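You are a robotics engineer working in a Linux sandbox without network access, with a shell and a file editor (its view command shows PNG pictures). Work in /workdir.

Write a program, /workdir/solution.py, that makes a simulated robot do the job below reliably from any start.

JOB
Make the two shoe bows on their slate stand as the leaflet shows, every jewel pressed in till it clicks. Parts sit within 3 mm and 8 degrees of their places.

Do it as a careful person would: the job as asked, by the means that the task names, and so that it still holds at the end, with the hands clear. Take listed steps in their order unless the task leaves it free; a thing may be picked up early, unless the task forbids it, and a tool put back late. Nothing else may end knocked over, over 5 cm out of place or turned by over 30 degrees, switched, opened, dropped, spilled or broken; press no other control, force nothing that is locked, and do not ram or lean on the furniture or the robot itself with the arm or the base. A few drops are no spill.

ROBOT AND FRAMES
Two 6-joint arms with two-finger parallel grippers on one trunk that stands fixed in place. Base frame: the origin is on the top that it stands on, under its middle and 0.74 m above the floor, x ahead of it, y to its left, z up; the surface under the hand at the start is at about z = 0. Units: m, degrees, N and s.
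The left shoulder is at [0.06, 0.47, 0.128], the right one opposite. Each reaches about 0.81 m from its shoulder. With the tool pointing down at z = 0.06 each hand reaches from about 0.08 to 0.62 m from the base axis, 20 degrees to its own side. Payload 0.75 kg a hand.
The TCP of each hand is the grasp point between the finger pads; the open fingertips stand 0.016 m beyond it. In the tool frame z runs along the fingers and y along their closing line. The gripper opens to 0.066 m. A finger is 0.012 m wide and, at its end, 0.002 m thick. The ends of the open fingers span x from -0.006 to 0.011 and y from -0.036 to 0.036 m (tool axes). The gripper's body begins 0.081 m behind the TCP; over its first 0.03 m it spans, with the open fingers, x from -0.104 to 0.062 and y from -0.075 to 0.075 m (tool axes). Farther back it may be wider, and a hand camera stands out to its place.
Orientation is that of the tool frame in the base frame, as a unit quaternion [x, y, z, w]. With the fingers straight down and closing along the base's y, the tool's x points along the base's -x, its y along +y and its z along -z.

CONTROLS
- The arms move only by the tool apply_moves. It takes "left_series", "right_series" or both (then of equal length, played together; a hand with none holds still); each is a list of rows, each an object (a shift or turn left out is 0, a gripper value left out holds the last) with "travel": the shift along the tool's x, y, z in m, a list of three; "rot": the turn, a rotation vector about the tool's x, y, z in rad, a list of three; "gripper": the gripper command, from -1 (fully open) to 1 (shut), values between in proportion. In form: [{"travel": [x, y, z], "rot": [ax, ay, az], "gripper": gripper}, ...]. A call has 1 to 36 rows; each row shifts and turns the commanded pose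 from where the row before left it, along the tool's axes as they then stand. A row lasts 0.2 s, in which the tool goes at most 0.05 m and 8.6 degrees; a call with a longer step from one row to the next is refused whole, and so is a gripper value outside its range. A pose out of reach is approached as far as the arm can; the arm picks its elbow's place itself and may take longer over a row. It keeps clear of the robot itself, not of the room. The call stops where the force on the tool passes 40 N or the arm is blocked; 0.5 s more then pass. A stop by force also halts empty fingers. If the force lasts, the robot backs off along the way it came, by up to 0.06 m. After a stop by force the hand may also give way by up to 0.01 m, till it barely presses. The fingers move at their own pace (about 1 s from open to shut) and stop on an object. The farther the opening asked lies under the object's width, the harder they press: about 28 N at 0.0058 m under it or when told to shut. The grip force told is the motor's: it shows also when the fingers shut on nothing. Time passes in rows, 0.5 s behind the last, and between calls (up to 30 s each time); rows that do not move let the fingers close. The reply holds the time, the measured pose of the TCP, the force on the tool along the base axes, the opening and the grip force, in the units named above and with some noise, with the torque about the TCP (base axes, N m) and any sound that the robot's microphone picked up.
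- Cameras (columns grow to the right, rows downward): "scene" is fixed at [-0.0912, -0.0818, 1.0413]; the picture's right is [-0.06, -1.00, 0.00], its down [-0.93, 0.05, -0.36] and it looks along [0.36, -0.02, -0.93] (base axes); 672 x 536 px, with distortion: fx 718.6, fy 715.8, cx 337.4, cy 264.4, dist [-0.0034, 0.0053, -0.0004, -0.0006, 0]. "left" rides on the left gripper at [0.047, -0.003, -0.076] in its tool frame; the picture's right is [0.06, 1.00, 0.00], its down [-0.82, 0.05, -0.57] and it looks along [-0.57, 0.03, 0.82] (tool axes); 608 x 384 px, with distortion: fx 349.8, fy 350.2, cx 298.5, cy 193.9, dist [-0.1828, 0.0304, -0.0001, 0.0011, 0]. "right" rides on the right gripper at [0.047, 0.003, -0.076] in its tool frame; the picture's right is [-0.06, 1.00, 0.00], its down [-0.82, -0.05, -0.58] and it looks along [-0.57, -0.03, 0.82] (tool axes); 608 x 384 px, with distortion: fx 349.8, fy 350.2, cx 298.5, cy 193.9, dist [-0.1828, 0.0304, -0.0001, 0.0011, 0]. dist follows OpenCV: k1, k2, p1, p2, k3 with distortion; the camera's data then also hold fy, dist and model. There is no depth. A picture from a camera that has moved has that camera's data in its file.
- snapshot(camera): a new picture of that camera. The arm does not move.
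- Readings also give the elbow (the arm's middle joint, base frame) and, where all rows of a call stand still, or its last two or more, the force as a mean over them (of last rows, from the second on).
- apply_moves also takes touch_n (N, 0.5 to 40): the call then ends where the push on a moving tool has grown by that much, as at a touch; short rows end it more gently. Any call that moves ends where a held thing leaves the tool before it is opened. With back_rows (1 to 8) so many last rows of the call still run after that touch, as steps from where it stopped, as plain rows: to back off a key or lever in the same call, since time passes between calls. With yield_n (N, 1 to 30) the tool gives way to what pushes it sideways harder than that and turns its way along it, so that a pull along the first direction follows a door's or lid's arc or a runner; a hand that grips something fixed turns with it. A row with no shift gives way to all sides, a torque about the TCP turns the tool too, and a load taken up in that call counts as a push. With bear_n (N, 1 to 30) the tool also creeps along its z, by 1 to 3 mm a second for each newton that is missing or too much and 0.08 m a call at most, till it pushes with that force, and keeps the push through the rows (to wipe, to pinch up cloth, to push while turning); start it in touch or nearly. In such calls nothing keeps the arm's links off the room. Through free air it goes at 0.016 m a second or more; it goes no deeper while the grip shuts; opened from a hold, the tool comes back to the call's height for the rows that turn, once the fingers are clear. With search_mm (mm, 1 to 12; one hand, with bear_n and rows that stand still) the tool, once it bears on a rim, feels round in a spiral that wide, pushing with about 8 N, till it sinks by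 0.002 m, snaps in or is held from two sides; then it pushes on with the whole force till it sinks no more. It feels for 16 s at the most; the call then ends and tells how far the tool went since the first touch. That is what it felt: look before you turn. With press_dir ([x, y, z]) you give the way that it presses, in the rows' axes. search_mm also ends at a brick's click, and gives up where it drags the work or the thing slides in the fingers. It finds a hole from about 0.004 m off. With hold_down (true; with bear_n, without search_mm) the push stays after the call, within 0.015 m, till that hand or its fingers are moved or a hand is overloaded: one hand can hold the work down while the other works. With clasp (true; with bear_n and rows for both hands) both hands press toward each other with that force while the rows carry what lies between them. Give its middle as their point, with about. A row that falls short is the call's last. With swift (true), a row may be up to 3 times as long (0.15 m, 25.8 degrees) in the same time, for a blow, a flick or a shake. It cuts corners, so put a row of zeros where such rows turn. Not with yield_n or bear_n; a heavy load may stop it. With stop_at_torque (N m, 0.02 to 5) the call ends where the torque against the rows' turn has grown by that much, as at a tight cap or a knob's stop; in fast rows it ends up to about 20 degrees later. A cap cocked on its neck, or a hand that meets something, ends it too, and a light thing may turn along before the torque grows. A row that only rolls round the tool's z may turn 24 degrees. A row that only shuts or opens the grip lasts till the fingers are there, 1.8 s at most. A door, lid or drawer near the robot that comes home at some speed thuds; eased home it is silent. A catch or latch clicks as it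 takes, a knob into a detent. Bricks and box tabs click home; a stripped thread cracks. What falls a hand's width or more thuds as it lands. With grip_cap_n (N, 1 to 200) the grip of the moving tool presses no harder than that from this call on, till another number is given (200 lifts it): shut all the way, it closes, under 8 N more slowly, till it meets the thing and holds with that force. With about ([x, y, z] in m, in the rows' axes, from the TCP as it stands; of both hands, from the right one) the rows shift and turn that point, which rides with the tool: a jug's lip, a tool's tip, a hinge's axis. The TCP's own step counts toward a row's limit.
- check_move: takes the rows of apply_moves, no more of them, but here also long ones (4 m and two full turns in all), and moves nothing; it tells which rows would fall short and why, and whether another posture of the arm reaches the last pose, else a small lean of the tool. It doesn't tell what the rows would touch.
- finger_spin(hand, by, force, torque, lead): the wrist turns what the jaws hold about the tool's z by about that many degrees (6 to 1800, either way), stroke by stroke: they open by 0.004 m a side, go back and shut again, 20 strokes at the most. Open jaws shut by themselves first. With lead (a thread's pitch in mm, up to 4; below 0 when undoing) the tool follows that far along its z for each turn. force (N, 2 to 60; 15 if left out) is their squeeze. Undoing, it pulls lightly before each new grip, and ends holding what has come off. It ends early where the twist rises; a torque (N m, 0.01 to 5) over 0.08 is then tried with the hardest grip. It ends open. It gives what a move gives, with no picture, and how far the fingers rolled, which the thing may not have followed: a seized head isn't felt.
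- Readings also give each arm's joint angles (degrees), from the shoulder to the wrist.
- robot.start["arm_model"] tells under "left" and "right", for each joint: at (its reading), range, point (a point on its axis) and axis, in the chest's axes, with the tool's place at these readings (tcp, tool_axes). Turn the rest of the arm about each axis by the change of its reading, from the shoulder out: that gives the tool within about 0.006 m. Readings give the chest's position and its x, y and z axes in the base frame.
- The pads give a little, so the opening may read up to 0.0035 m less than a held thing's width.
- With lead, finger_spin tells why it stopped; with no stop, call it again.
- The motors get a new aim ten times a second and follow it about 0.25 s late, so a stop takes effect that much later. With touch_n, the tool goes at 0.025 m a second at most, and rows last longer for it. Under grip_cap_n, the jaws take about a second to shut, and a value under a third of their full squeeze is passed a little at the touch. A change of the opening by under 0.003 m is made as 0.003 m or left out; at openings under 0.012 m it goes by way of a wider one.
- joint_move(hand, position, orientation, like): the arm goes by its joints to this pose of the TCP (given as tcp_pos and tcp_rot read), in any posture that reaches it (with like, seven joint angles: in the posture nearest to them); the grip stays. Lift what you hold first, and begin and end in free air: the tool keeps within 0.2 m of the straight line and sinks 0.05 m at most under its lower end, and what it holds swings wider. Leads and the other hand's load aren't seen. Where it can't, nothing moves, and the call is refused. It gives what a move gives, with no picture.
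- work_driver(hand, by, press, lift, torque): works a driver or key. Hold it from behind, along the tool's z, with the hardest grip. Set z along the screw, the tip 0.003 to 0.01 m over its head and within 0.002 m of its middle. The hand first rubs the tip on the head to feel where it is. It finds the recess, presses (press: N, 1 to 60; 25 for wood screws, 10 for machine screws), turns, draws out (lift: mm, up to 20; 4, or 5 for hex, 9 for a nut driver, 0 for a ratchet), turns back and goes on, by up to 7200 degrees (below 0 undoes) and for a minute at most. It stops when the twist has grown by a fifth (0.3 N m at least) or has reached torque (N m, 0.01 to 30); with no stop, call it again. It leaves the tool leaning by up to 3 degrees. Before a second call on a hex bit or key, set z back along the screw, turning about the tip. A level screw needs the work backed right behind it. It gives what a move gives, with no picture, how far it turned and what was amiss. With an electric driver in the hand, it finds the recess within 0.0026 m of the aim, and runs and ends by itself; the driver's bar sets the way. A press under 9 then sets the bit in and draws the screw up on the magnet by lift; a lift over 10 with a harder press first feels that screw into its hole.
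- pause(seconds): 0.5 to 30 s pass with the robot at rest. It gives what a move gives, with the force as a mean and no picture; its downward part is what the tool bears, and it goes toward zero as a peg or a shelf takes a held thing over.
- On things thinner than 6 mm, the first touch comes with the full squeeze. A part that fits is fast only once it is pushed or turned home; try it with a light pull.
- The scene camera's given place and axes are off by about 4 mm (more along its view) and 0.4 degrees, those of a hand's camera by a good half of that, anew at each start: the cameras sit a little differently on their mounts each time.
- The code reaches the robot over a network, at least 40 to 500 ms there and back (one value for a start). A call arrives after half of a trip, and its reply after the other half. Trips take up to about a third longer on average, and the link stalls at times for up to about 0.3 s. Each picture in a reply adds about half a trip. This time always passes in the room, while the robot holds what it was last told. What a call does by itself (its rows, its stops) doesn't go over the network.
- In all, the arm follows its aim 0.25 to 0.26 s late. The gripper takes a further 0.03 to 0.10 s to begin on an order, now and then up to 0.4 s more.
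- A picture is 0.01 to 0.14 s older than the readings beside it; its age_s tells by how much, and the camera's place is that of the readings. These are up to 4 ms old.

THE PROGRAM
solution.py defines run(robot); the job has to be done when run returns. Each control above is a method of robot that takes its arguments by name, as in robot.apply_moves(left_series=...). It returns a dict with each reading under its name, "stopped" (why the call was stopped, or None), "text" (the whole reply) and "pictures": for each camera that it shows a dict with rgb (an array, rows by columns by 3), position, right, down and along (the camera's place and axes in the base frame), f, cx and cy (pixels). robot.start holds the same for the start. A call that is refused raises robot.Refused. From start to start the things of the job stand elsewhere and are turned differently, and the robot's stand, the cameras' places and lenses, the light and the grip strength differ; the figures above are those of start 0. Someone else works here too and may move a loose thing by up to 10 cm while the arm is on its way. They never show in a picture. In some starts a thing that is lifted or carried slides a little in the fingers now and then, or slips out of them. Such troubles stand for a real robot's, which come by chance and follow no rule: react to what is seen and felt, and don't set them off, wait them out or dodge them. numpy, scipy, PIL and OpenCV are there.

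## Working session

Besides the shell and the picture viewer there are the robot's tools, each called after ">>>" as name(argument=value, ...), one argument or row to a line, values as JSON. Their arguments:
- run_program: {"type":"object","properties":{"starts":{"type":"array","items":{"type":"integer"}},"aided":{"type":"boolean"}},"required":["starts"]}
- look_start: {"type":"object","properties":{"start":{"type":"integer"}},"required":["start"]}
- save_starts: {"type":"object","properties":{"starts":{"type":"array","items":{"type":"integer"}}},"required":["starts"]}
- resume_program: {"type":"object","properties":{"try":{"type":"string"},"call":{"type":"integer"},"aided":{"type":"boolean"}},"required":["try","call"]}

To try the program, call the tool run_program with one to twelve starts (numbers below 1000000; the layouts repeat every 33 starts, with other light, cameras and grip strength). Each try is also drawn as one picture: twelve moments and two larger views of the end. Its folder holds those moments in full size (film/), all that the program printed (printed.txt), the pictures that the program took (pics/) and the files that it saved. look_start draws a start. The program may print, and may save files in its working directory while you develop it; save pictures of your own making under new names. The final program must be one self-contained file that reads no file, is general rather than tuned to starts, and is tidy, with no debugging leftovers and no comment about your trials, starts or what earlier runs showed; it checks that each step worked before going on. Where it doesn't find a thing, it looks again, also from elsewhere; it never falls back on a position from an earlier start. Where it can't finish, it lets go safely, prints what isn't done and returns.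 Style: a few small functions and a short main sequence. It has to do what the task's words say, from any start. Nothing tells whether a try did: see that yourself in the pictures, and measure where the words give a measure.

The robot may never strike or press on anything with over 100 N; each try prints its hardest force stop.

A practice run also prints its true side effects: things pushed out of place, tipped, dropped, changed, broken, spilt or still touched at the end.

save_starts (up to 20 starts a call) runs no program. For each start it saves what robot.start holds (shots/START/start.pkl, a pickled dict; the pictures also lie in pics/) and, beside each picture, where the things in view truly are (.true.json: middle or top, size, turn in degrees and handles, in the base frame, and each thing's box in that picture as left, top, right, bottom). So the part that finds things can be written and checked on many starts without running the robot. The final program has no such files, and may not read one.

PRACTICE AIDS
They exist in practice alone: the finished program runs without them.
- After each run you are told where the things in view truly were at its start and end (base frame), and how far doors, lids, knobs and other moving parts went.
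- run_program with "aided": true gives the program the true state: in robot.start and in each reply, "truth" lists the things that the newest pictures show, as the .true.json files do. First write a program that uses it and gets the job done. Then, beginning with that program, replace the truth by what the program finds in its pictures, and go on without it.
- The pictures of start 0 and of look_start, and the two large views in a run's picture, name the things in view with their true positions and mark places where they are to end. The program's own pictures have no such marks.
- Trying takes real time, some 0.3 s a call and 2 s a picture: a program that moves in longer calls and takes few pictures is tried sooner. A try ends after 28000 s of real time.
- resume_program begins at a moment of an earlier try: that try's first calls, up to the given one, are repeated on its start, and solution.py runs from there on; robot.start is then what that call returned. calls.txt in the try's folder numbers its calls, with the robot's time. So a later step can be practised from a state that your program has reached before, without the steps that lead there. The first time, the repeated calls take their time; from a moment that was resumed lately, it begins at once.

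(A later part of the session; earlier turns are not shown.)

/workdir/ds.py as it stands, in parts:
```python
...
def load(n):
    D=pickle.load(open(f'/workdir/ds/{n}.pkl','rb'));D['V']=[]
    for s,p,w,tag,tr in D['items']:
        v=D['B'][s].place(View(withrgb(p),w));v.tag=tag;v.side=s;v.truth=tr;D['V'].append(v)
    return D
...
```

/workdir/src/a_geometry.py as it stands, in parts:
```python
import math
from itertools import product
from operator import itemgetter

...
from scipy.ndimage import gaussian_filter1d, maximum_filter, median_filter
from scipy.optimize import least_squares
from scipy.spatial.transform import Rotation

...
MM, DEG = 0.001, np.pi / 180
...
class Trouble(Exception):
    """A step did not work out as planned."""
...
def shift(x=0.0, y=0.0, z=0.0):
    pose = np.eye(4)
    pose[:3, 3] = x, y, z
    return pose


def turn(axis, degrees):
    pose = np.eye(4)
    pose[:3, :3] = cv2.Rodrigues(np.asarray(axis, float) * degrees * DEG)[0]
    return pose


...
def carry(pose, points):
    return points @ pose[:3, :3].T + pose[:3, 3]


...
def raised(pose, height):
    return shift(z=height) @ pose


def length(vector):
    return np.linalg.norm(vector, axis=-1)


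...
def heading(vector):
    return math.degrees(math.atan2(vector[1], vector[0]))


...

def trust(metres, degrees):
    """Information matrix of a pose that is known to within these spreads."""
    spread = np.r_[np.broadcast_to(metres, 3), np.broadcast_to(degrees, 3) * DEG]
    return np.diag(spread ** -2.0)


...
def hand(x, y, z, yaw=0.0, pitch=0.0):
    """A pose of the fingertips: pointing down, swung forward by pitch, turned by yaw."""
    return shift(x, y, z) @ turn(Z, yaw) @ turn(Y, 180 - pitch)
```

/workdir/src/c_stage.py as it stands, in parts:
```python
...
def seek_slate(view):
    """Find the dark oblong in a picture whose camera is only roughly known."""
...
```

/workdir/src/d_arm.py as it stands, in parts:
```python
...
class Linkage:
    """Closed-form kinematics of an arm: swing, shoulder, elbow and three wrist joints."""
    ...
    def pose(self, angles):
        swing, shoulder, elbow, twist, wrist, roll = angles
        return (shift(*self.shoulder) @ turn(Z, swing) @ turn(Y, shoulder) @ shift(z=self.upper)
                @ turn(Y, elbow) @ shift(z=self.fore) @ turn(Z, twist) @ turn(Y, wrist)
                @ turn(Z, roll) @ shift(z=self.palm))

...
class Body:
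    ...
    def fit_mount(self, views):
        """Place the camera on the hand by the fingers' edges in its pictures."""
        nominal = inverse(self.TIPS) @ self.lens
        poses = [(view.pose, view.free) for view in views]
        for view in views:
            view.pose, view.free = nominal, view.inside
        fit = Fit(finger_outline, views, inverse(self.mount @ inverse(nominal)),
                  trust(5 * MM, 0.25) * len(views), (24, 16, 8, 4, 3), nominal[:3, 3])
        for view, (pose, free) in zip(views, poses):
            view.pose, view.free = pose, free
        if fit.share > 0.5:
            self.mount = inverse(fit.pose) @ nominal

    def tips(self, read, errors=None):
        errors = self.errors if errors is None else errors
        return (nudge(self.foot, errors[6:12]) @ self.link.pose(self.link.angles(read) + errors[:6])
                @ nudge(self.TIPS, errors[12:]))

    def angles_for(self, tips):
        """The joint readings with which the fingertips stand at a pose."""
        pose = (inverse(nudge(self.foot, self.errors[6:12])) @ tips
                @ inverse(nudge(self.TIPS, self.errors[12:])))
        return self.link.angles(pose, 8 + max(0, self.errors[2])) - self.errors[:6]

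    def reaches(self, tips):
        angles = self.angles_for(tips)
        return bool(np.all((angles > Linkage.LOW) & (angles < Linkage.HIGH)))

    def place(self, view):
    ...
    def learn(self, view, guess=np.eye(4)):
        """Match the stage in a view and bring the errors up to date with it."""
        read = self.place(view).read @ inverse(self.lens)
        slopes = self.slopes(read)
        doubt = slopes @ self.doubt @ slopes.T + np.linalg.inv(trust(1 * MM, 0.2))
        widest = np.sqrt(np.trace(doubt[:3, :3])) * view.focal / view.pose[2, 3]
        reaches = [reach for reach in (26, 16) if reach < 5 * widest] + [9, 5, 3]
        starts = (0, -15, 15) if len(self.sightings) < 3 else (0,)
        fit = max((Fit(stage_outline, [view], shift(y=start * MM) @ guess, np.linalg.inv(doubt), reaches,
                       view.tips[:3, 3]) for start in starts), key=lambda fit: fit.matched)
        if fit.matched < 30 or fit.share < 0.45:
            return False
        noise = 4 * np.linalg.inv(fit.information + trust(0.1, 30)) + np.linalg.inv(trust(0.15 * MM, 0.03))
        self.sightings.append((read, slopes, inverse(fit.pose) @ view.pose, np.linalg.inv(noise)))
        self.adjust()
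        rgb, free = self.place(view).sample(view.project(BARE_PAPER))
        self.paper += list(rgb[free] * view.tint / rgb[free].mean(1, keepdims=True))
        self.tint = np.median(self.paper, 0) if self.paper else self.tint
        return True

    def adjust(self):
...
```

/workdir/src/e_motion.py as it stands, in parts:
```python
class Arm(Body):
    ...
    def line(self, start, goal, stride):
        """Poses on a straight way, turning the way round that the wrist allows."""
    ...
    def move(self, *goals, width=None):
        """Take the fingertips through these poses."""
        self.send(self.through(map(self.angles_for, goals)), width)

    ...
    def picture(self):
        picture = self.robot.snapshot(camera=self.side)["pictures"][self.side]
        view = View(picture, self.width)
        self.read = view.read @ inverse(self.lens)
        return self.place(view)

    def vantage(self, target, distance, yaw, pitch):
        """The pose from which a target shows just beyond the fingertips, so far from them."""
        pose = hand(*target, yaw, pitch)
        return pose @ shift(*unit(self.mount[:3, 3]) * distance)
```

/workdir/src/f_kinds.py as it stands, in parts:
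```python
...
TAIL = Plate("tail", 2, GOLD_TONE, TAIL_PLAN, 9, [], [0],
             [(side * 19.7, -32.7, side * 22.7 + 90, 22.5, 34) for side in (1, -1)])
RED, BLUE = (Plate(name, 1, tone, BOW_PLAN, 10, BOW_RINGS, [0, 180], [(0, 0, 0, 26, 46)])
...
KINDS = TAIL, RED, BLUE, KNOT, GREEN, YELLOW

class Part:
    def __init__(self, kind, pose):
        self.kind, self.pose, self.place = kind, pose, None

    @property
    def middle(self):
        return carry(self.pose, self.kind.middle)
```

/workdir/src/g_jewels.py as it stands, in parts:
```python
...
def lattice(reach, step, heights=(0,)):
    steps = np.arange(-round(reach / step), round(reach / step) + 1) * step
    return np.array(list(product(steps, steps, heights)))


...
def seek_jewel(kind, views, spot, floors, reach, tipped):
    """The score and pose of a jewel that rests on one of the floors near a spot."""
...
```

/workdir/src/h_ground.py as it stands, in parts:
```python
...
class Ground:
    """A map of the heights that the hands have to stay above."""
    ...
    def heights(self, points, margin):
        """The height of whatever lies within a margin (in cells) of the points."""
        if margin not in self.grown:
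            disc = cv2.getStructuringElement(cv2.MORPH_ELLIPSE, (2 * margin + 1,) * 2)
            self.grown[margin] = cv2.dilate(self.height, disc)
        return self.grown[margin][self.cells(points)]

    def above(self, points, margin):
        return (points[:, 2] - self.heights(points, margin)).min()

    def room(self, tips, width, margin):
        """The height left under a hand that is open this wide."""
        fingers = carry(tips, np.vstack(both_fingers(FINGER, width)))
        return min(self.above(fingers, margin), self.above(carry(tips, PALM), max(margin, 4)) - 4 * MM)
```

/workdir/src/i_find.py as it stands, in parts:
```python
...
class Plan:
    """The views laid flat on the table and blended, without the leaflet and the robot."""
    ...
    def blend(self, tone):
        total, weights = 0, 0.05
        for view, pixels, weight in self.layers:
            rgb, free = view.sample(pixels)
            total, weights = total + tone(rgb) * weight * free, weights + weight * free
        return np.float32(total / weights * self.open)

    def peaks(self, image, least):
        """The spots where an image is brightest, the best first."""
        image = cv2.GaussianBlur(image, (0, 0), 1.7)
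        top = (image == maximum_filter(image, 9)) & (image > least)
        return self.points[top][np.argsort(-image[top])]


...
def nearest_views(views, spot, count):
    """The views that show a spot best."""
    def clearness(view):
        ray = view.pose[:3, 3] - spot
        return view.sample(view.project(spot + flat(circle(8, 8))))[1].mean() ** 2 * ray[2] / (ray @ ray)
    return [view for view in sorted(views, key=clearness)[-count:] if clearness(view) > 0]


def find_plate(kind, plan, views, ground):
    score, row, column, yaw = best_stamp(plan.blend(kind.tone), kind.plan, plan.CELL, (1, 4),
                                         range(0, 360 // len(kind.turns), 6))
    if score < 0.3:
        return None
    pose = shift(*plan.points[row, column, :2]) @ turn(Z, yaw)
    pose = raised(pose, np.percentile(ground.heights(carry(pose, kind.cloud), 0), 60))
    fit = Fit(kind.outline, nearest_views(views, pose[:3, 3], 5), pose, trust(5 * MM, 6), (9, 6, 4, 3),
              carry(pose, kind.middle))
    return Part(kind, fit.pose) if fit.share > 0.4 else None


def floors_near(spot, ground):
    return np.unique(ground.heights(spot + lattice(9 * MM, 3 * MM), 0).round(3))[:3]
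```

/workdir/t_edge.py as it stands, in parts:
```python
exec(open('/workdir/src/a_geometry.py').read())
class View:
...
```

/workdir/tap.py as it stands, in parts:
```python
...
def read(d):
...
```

```bash
cd /workdir; python - <<'EOF'
import re
p='src/a_geometry.py';s=open(p).read()
s=s.replace("from scipy.optimize import least_squares\n","")
s=s.replace("import math\nfrom itertools","import math\nfrom collections import namedtuple\nfrom itertools")
s=s.replace('''def trust(metres, degrees):
    """Information matrix of a pose that is known to within these spreads."""
    spread = np.r_[np.broadcast_to(metres, 3), np.broadcast_to(degrees, 3) * DEG]
    return np.diag(spread ** -2.0)
''','''def level(pose, z=None):
    """A pose without its tilt, at its own height or the one given."""
    return shift(*pose[:2, 3], pose[2, 3] if z is None else z) @ turn(Z, heading(pose[:, 0]))


def trust(millimetres, degrees, frame=np.eye(4)):
    """Information matrix of a pose that is known to within these spreads along a frame's axes."""
    spread = np.r_[np.broadcast_to(millimetres, 3) * MM, np.broadcast_to(degrees, 3) * DEG]
    axes = np.kron(np.eye(2), frame[:3, :3])
    return axes @ np.diag(spread ** -2.0) @ axes.T
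''')
open(p,'w').write(s)
p='src/d_arm.py';s=open(p).read()
s=s.replace("trust(5 * MM, 0.25)","trust(5, 0.25)").replace("trust(1 * MM, 0.2)","trust(1, 0.2)").replace("trust(0.1, 30)","trust(100, 30)").replace("trust(0.15 * MM, 0.03)","trust(0.15, 0.03)")
s=s.replace('''    def reaches(self, tips):
        angles = self.angles_for(tips)
        return bool(np.all((angles > Linkage.LOW) & (angles < Linkage.HIGH)))
''','''    def strain(self, tips):
        """How awkward a pose is for the arm; infinite where it is out of reach."""
        angles = self.angles_for(tips)
        if np.any((angles < Linkage.LOW) | (angles > Linkage.HIGH)):
            return math.inf
        _, _, elbow, twist, wrist, roll = abs(angles)
        excess = np.array([(45 - elbow) / 10, (elbow - 130) / 12, twist / 60, (30 - wrist) / 10,
                           (wrist - 105) / 10, (roll - 100) / 50]).clip(0)
        return excess @ excess
''')
open(p,'w').write(s)
p='src/i_find.py';s=open(p).read()
s=s.replace("trust(5 * MM, 6)","trust(5, 6)")
open(p,'w').write(s)
EOF
grep -n "trust(" src/*.py
python - <<'EOF'
import sys; sys.path.insert(0,'/workdir')
from tap import *
st,L=read('/workdir/runs/011_start0')
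for n,k,r in L:
    if isinstance(r,dict) and ('snap' in r.get('text','') or r.get('stopped')): print(n,repr(r['text'])[:900],r['stopped'],[x for x in r if not x.startswith(('left','right'))]);print()
EOF
```

```text
src/a_geometry.py:86:def trust(millimetres, degrees, frame=np.eye(4)):
src/d_arm.py:81:                  trust(5, 0.25) * len(views), (24, 16, 8, 4, 3), nominal[:3, 3])
src/d_arm.py:128:        doubt = slopes @ self.doubt @ slopes.T + np.linalg.inv(trust(1, 0.2))
src/d_arm.py:136:        noise = 4 * np.linalg.inv(fit.information + trust(100, 30)) + np.linalg.inv(trust(0.15, 0.03))
src/i_find.py:58:    fit = Fit(kind.outline, nearest_views(views, pose[:3, 3], 5), pose, trust(5, 6), (9, 6, 4, 3),
apply_moves "time_s: 101.8\nleft_tcp_pos: [0.2519, 0.3801, 0.2366]\nleft_tcp_rot: [0.0, 1.0, -0.006, 0.001]\nleft_ft_force: [-0.1, -0.7, 0.8]\nleft_wrist_torque: [0.02, -0.04, -0.03]\nleft_width: 0.0659\nleft_grasp_force: 0.1\nleft_joint angles: [24.5, -28.1, 0.0, 115.2, 0.6, 92.6, 24.5]\nleft_elbow: [-0.021, 0.507, 0.421]\nright_tcp_pos: [0.3055, -0.1674, 0.057]\nright_tcp_rot: [-0.693, 0.721, -0.017, -0.015]\nright_ft_force: [-6.3, -5.8, 18.9]\nright_wrist_torque: [-0.26, 0.16, -0.01]\nright_width: 0.0275\nright_grasp_force: 28.3\nright_joint angles: [51.8, 14.9, 0.0, 104.2, -1.9, 63.0, -35.0]\nright_elbow: [0.1431, -0.3637, 0.4031]\nright joints allow a turn about the tool's z of: [210.0, -140.0]\nchest position: [-0.0, -0.0, 0.1282]\nchest axes: [[1.0, 0.0, 0.0002], [0.0, 1.0, -0.0001], [-0.0002, 0.0001, 1.0]]\nheard: snap" None ['stopped', 'text', 'time_s', 'chest position', 'chest axes', 'heard', 'truth', 'pictures']

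apply_moves "time_s: 205.4\nleft_tcp_pos: [0.2518, 0.3801, 0.2367]\nleft_tcp_rot: [0.0, 1.0, -0.006, 0.001]\nleft_ft_force: [-0.1, -0.3, 0.5]\nleft_wrist_torque: [-0.02, -0.03, -0.02]\nleft_width: 0.0659\nleft_grasp_force: 0.2\nleft_joint angles: [24.5, -28.1, 0.0, 115.2, 0.6, 92.6, 24.5]\nleft_elbow: [-0.021, 0.507, 0.421]\nright_tcp_pos: [0.3067, -0.1932, 0.0581]\nright_tcp_rot: [-0.691, 0.722, -0.017, -0.012]\nright_ft_force: [-3.6, -2.3, 17.2]\nright_wrist_torque: [-0.26, 0.31, -0.01]\nright_width: 0.0125\nright_grasp_force: 27.6\nright_joint angles: [49.3, 11.5, 0.0, 109.1, -2.1, 61.0, -37.3]\nright_elbow: [0.137, -0.3809, 0.4099]\nright joints allow a turn about the tool's z of: [210.0, -130.0]\nchest position: [-0.0, -0.0, 0.1282]\nchest axes: [[1.0, 0.0, 0.0002], [0.0, 1.0, -0.0001], [-0.0002, 0.0001, 1.0]]\nheard: snap" None ['stopped', 'text', 'time_s', 'chest position', 'chest axes', 'heard', 'truth', 'pictures']
```

```bash
cd /workdir; python - <<'EOF'
import sys; sys.path.insert(0,'/workdir')
from tap import *
for d in ('010_start0','011_start0'):
  st,L=read('/workdir/runs/'+d)
  for n,k,r in L:
    if isinstance(r,dict) and (r.get('heard') or r.get('stopped')): print(n,repr(r.get('heard')),repr(r['stopped']))
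print(L[5][2].get('heard','none'))
print(st['truth'][0])
EOF
cat > src/j_cell.py <<'EOF'
# ------------------------------------------------- the two arms at their table

TOUR = [((0.13, 0.08), 0.17, 0, -10), ((0.13, 0.30), 0.2, 0, -10), ((-0.07, 0.3), 0.2, 0, -20),
        ((-0.13, 0.12), 0.2, 0, -30), ((-0.04, 0.14), 0.11, 0, -20), ((0.02, 0.08), 0.12, 60, -10),
        ((0.02, 0.08), 0.11, -90, 10), ((0.21, 0.06), 0.12, -45, 20), ((0.21, 0.19), 0.12, 0, 10)]
CLOSE_UPS = [(0, 20), (-60, 30), (40, 30)]


class Cell:
    """The two arms and what they know of the table."""

    def __init__(self, robot):
        self.arms = [Arm(robot, "right"), Arm(robot, "left")]
        self.slate, self.parts, self.active = np.eye(4), [], self.arms[1]
        for arm in self.arms:
            arm.foot = shift(-0.28, 0.08)

    def ground(self, without=None):
        return Ground(self.arms, self.slate, [part for part in self.parts if part is not without])

    def missing(self):
        return [kind for kind in KINDS if sum(part.kind is kind for part in self.parts) < kind.count]

    def rest(self, arm):
        self.travel(arm, arm.foot @ hand(0.25, 0.4 * arm.sign, 0.2), self.ground())

    def use(self, arm):
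        """Send the other arm out of the way."""
        if self.active is not arm:
            self.rest(self.active)
        self.active = arm

    def way(self, arm, goal, ground):
        """Two poses, over the hand and over the goal, between which the way is low but clear."""
        here = arm.here
        width = arm.width if arm.load else Arm.OPEN
        for height in np.arange(0.03, 0.3, 0.01):
            ends = [raised(pose, max(0, height - pose[2, 3])) for pose in (here, goal)]
            reads = [arm.link.pose(arm.angles_for(end)) for end in ends]
            poses = [arm.tips(read) for read in reads[:1] + arm.line(*reads, 0.01)]
            if all(ground.room(pose, width, 5) > 0.02 and (
                    not arm.load or ground.above(carry(pose @ arm.held, arm.load.kind.cloud), 5) > 0.02)
                   for pose in poses):
                break
        return ends

    def travel(self, arm, goal, ground):
        arm.move(*self.way(arm, goal, ground), goal, width=Arm.OPEN)

    def look(self, arm, target, distance, yaw, pitch):
        """A view of a target from the pose nearest to the one asked that the arm can take."""
        ground = self.ground()
        choices = product(range(-180, 180, 15), range(-30, 51, 10), (1, 0.75, 1.3))
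        for swing, lean, scale in sorted(choices, key=lambda c: abs(c[0]) / 2 + abs(c[1] - pitch) + 50 * abs(c[2] - 1)):
            pose = arm.vantage(target, distance * scale, yaw + swing, lean)
            if arm.strain(pose) < math.inf and ground.room(pose, Arm.OPEN, 5) > 0.015:
                self.use(arm)
                self.travel(arm, pose, ground)
                return [arm.picture()]
        return []

    def tour(self, arm, swing=0):
        """Views of the arm's half of the table, one by one."""
        for (x, y), distance, yaw, pitch in TOUR:
            yield from self.look(arm, (x, y * arm.sign, 0.02), distance, (yaw + swing) * arm.sign, pitch)

    def orient(self, arm):
        """Take a first view of the stage, and learn from it roughly where the arm stands."""
        for aside in (0.02, 0.12, -0.08):
            for view in self.look(arm, (0, aside * arm.sign, 0.02), 0.2, 0, -10):
                score, slate = seek_slate(view)
                if score < 0.4:
                    continue
                if arm is self.arms[0]:
                    centre = shift(*-slate[:3, 3])
                    slate = centre @ slate
                    for each in self.arms:
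                        each.foot = centre @ each.foot
                if arm.learn(view, slate):
                    return view
        raise Trouble("the slate is not to be seen")

    def calibrate(self):
        """Teach each arm where its fingertips truly are, and give the views taken for it."""
        views = []
        for arm in self.arms:
            own = [self.orient(arm)]
            for view in self.tour(arm):
                own.append(view)
                arm.learn(view)
            arm.fit_mount(own)
            arm.adjust()
            views += map(arm.place, own)
        return views

    def close_ups(self, spot):
        """Three near views of a spot from different sides."""
        arm = self.arms[int(spot[1] > self.arms[0].foot[1, 3])]
        views = [view for yaw, pitch in CLOSE_UPS for view in self.look(arm, spot, 0.05, yaw * arm.sign, pitch)]
        for part, view in product(self.parts, views):
            if length(part.middle - spot) > 12 * MM:
                part.hide(view)
        return views

    def take_stock(self, views):
        """Find all parts that are not in their places yet."""
        def add(part):
            self.parts.append(part)
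            for view in views:
                part.hide(view)

        placed, self.parts = [part for part in self.parts if part.place], []
        for part in placed:
            add(part)
        stage = self.ground()
        plan, suspects = Plan(views, stage, 0.02), []
        for kind in self.missing():
            if isinstance(kind, Plate):
                while kind in self.missing() and (part := find_plate(kind, plan, views, self.ground())):
                    add(part)
                continue
            for spot in plan.peaks(plan.blend(kind.tone), 0.25)[:kind.count + 2]:
                if kind in self.missing():
                    score, part = find_jewel([kind], nearest_views(views, spot, 3), spot, self.ground(), False)
                    add(part) if score > 0.8 else suspects.append(spot)
        if self.missing():
            for spot in suspects + odd_spots(views, stage):
                if part := self.find_tipped(views, spot):
                    add(part)

    def find_tipped(self, views, spot):
        """A missing jewel that lies on its side or face near a spot, if there is one."""
        kinds = [kind for kind in self.missing() if isinstance(kind, Jewel)]
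        if not kinds or any(part.gap(spot) < 8 * MM for part in self.parts):
            return None
        score, part = find_jewel(kinds, nearest_views(views, spot, 3), spot, self.ground(), True)
        if score < 0.55:
            return None
        score, part = find_jewel(kinds, self.close_ups(part.middle), part.middle, self.ground(), True)
        return part if score > 0.7 else None
EOF
python - <<'EOF'
p='/workdir/src/i_find.py';s=open(p).read()
a=s.index("def floors_near")
s=s[:a]+'''def find_jewel(kinds, views, spot, ground, tipped):
    """The jewel of these kinds that best explains the views of a spot, and its score."""
    floors = np.unique(ground.heights(spot + lattice(9 * MM, 3 * MM), 0).round(3))[:3]
    found = [(*seek_jewel(kind, views, spot, floors, 7.5 * MM, tipped), kind) for kind in kinds]
    score, pose, kind = max(found, key=first)
    return score, Part(kind, pose)


def odd_spots(views, stage):
    """Spots where something small lies, those at the leaflet's foot first."""
    plan = Plan(views, stage, 0.012)
    odd = plan.blend(oddness)
    spots = plan.peaks(odd - median_filter(odd, (21, 1)), 0.04)
    spots = spots[stage.heights(spots, 0) < 0.045][:24]
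    return sorted(spots, key=lambda spot: abs(spot[0] - LEAFLET_FOOT) > 0.02)
'''
open(p,'w').write(s)
p='/workdir/src/f_kinds.py';s=open(p).read()
a=s.index("class Part:")
s=s[:a]+'''class Part:
    def __init__(self, kind, pose):
        self.kind, self.pose, self.place = kind, pose, None

    @property
    def middle(self):
        return carry(self.pose, self.kind.middle)

    @property
    def cloud(self):
        return carry(self.pose, self.kind.cloud)

    def gap(self, spot):
        return length(self.cloud[:, :2] - spot[:2]).min()

    def hide(self, view, margin=3 * MM):
        view.hide(self.cloud, margin)
'''
s=s.replace("[(side * 19.7, -32.7, side * 22.7 + 90, 22.5, 34) for side in (1, -1)])","[(side * 19.7, -32.7, side * 22.7 + way, 22.5, 36) for side in (1, -1) for way in (0, 180)])")
open(p,'w').write(s)
EOF
grep -n "TAIL = " -A2 src/f_kinds.py
```

```text
apply_moves None "stopped in row 4 (right hand): the force on the tool changed by as much as was asked; the commanded pose now lies on the row's line, as far along as the tool got"
apply_moves None "stopped in row 6 (right hand): the force on the tool changed by as much as was asked; the commanded pose now lies on the row's line, as far along as the tool got"
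apply_moves None 'stopped in row 3 (right hand): the force on the tool passed its limit at 43 N (the readings are from after the stop); the commanded pose is now the measured one'
apply_moves 'snap' None
apply_moves 'snap' None
none
{'name': 'ribbon tail', 'centre': [0.241, 0.161, 0.015], 'size': [0.08, 0.073, 0.009], 'yaw': -121.0, 'tilt': 0, 'foot_top_z': [0.01, 0.019]}
81:TAIL = Plate("tail", 2, GOLD_TONE, TAIL_PLAN, 9, [], [0],
82-             [(side * 19.7, -32.7, side * 22.7 + way, 22.5, 36) for side in (1, -1) for way in (0, 180)])
83-RED, BLUE = (Plate(name, 1, tone, BOW_PLAN, 10, BOW_RINGS, [0, 180], [(0, 0, 0, 26, 46)])
```

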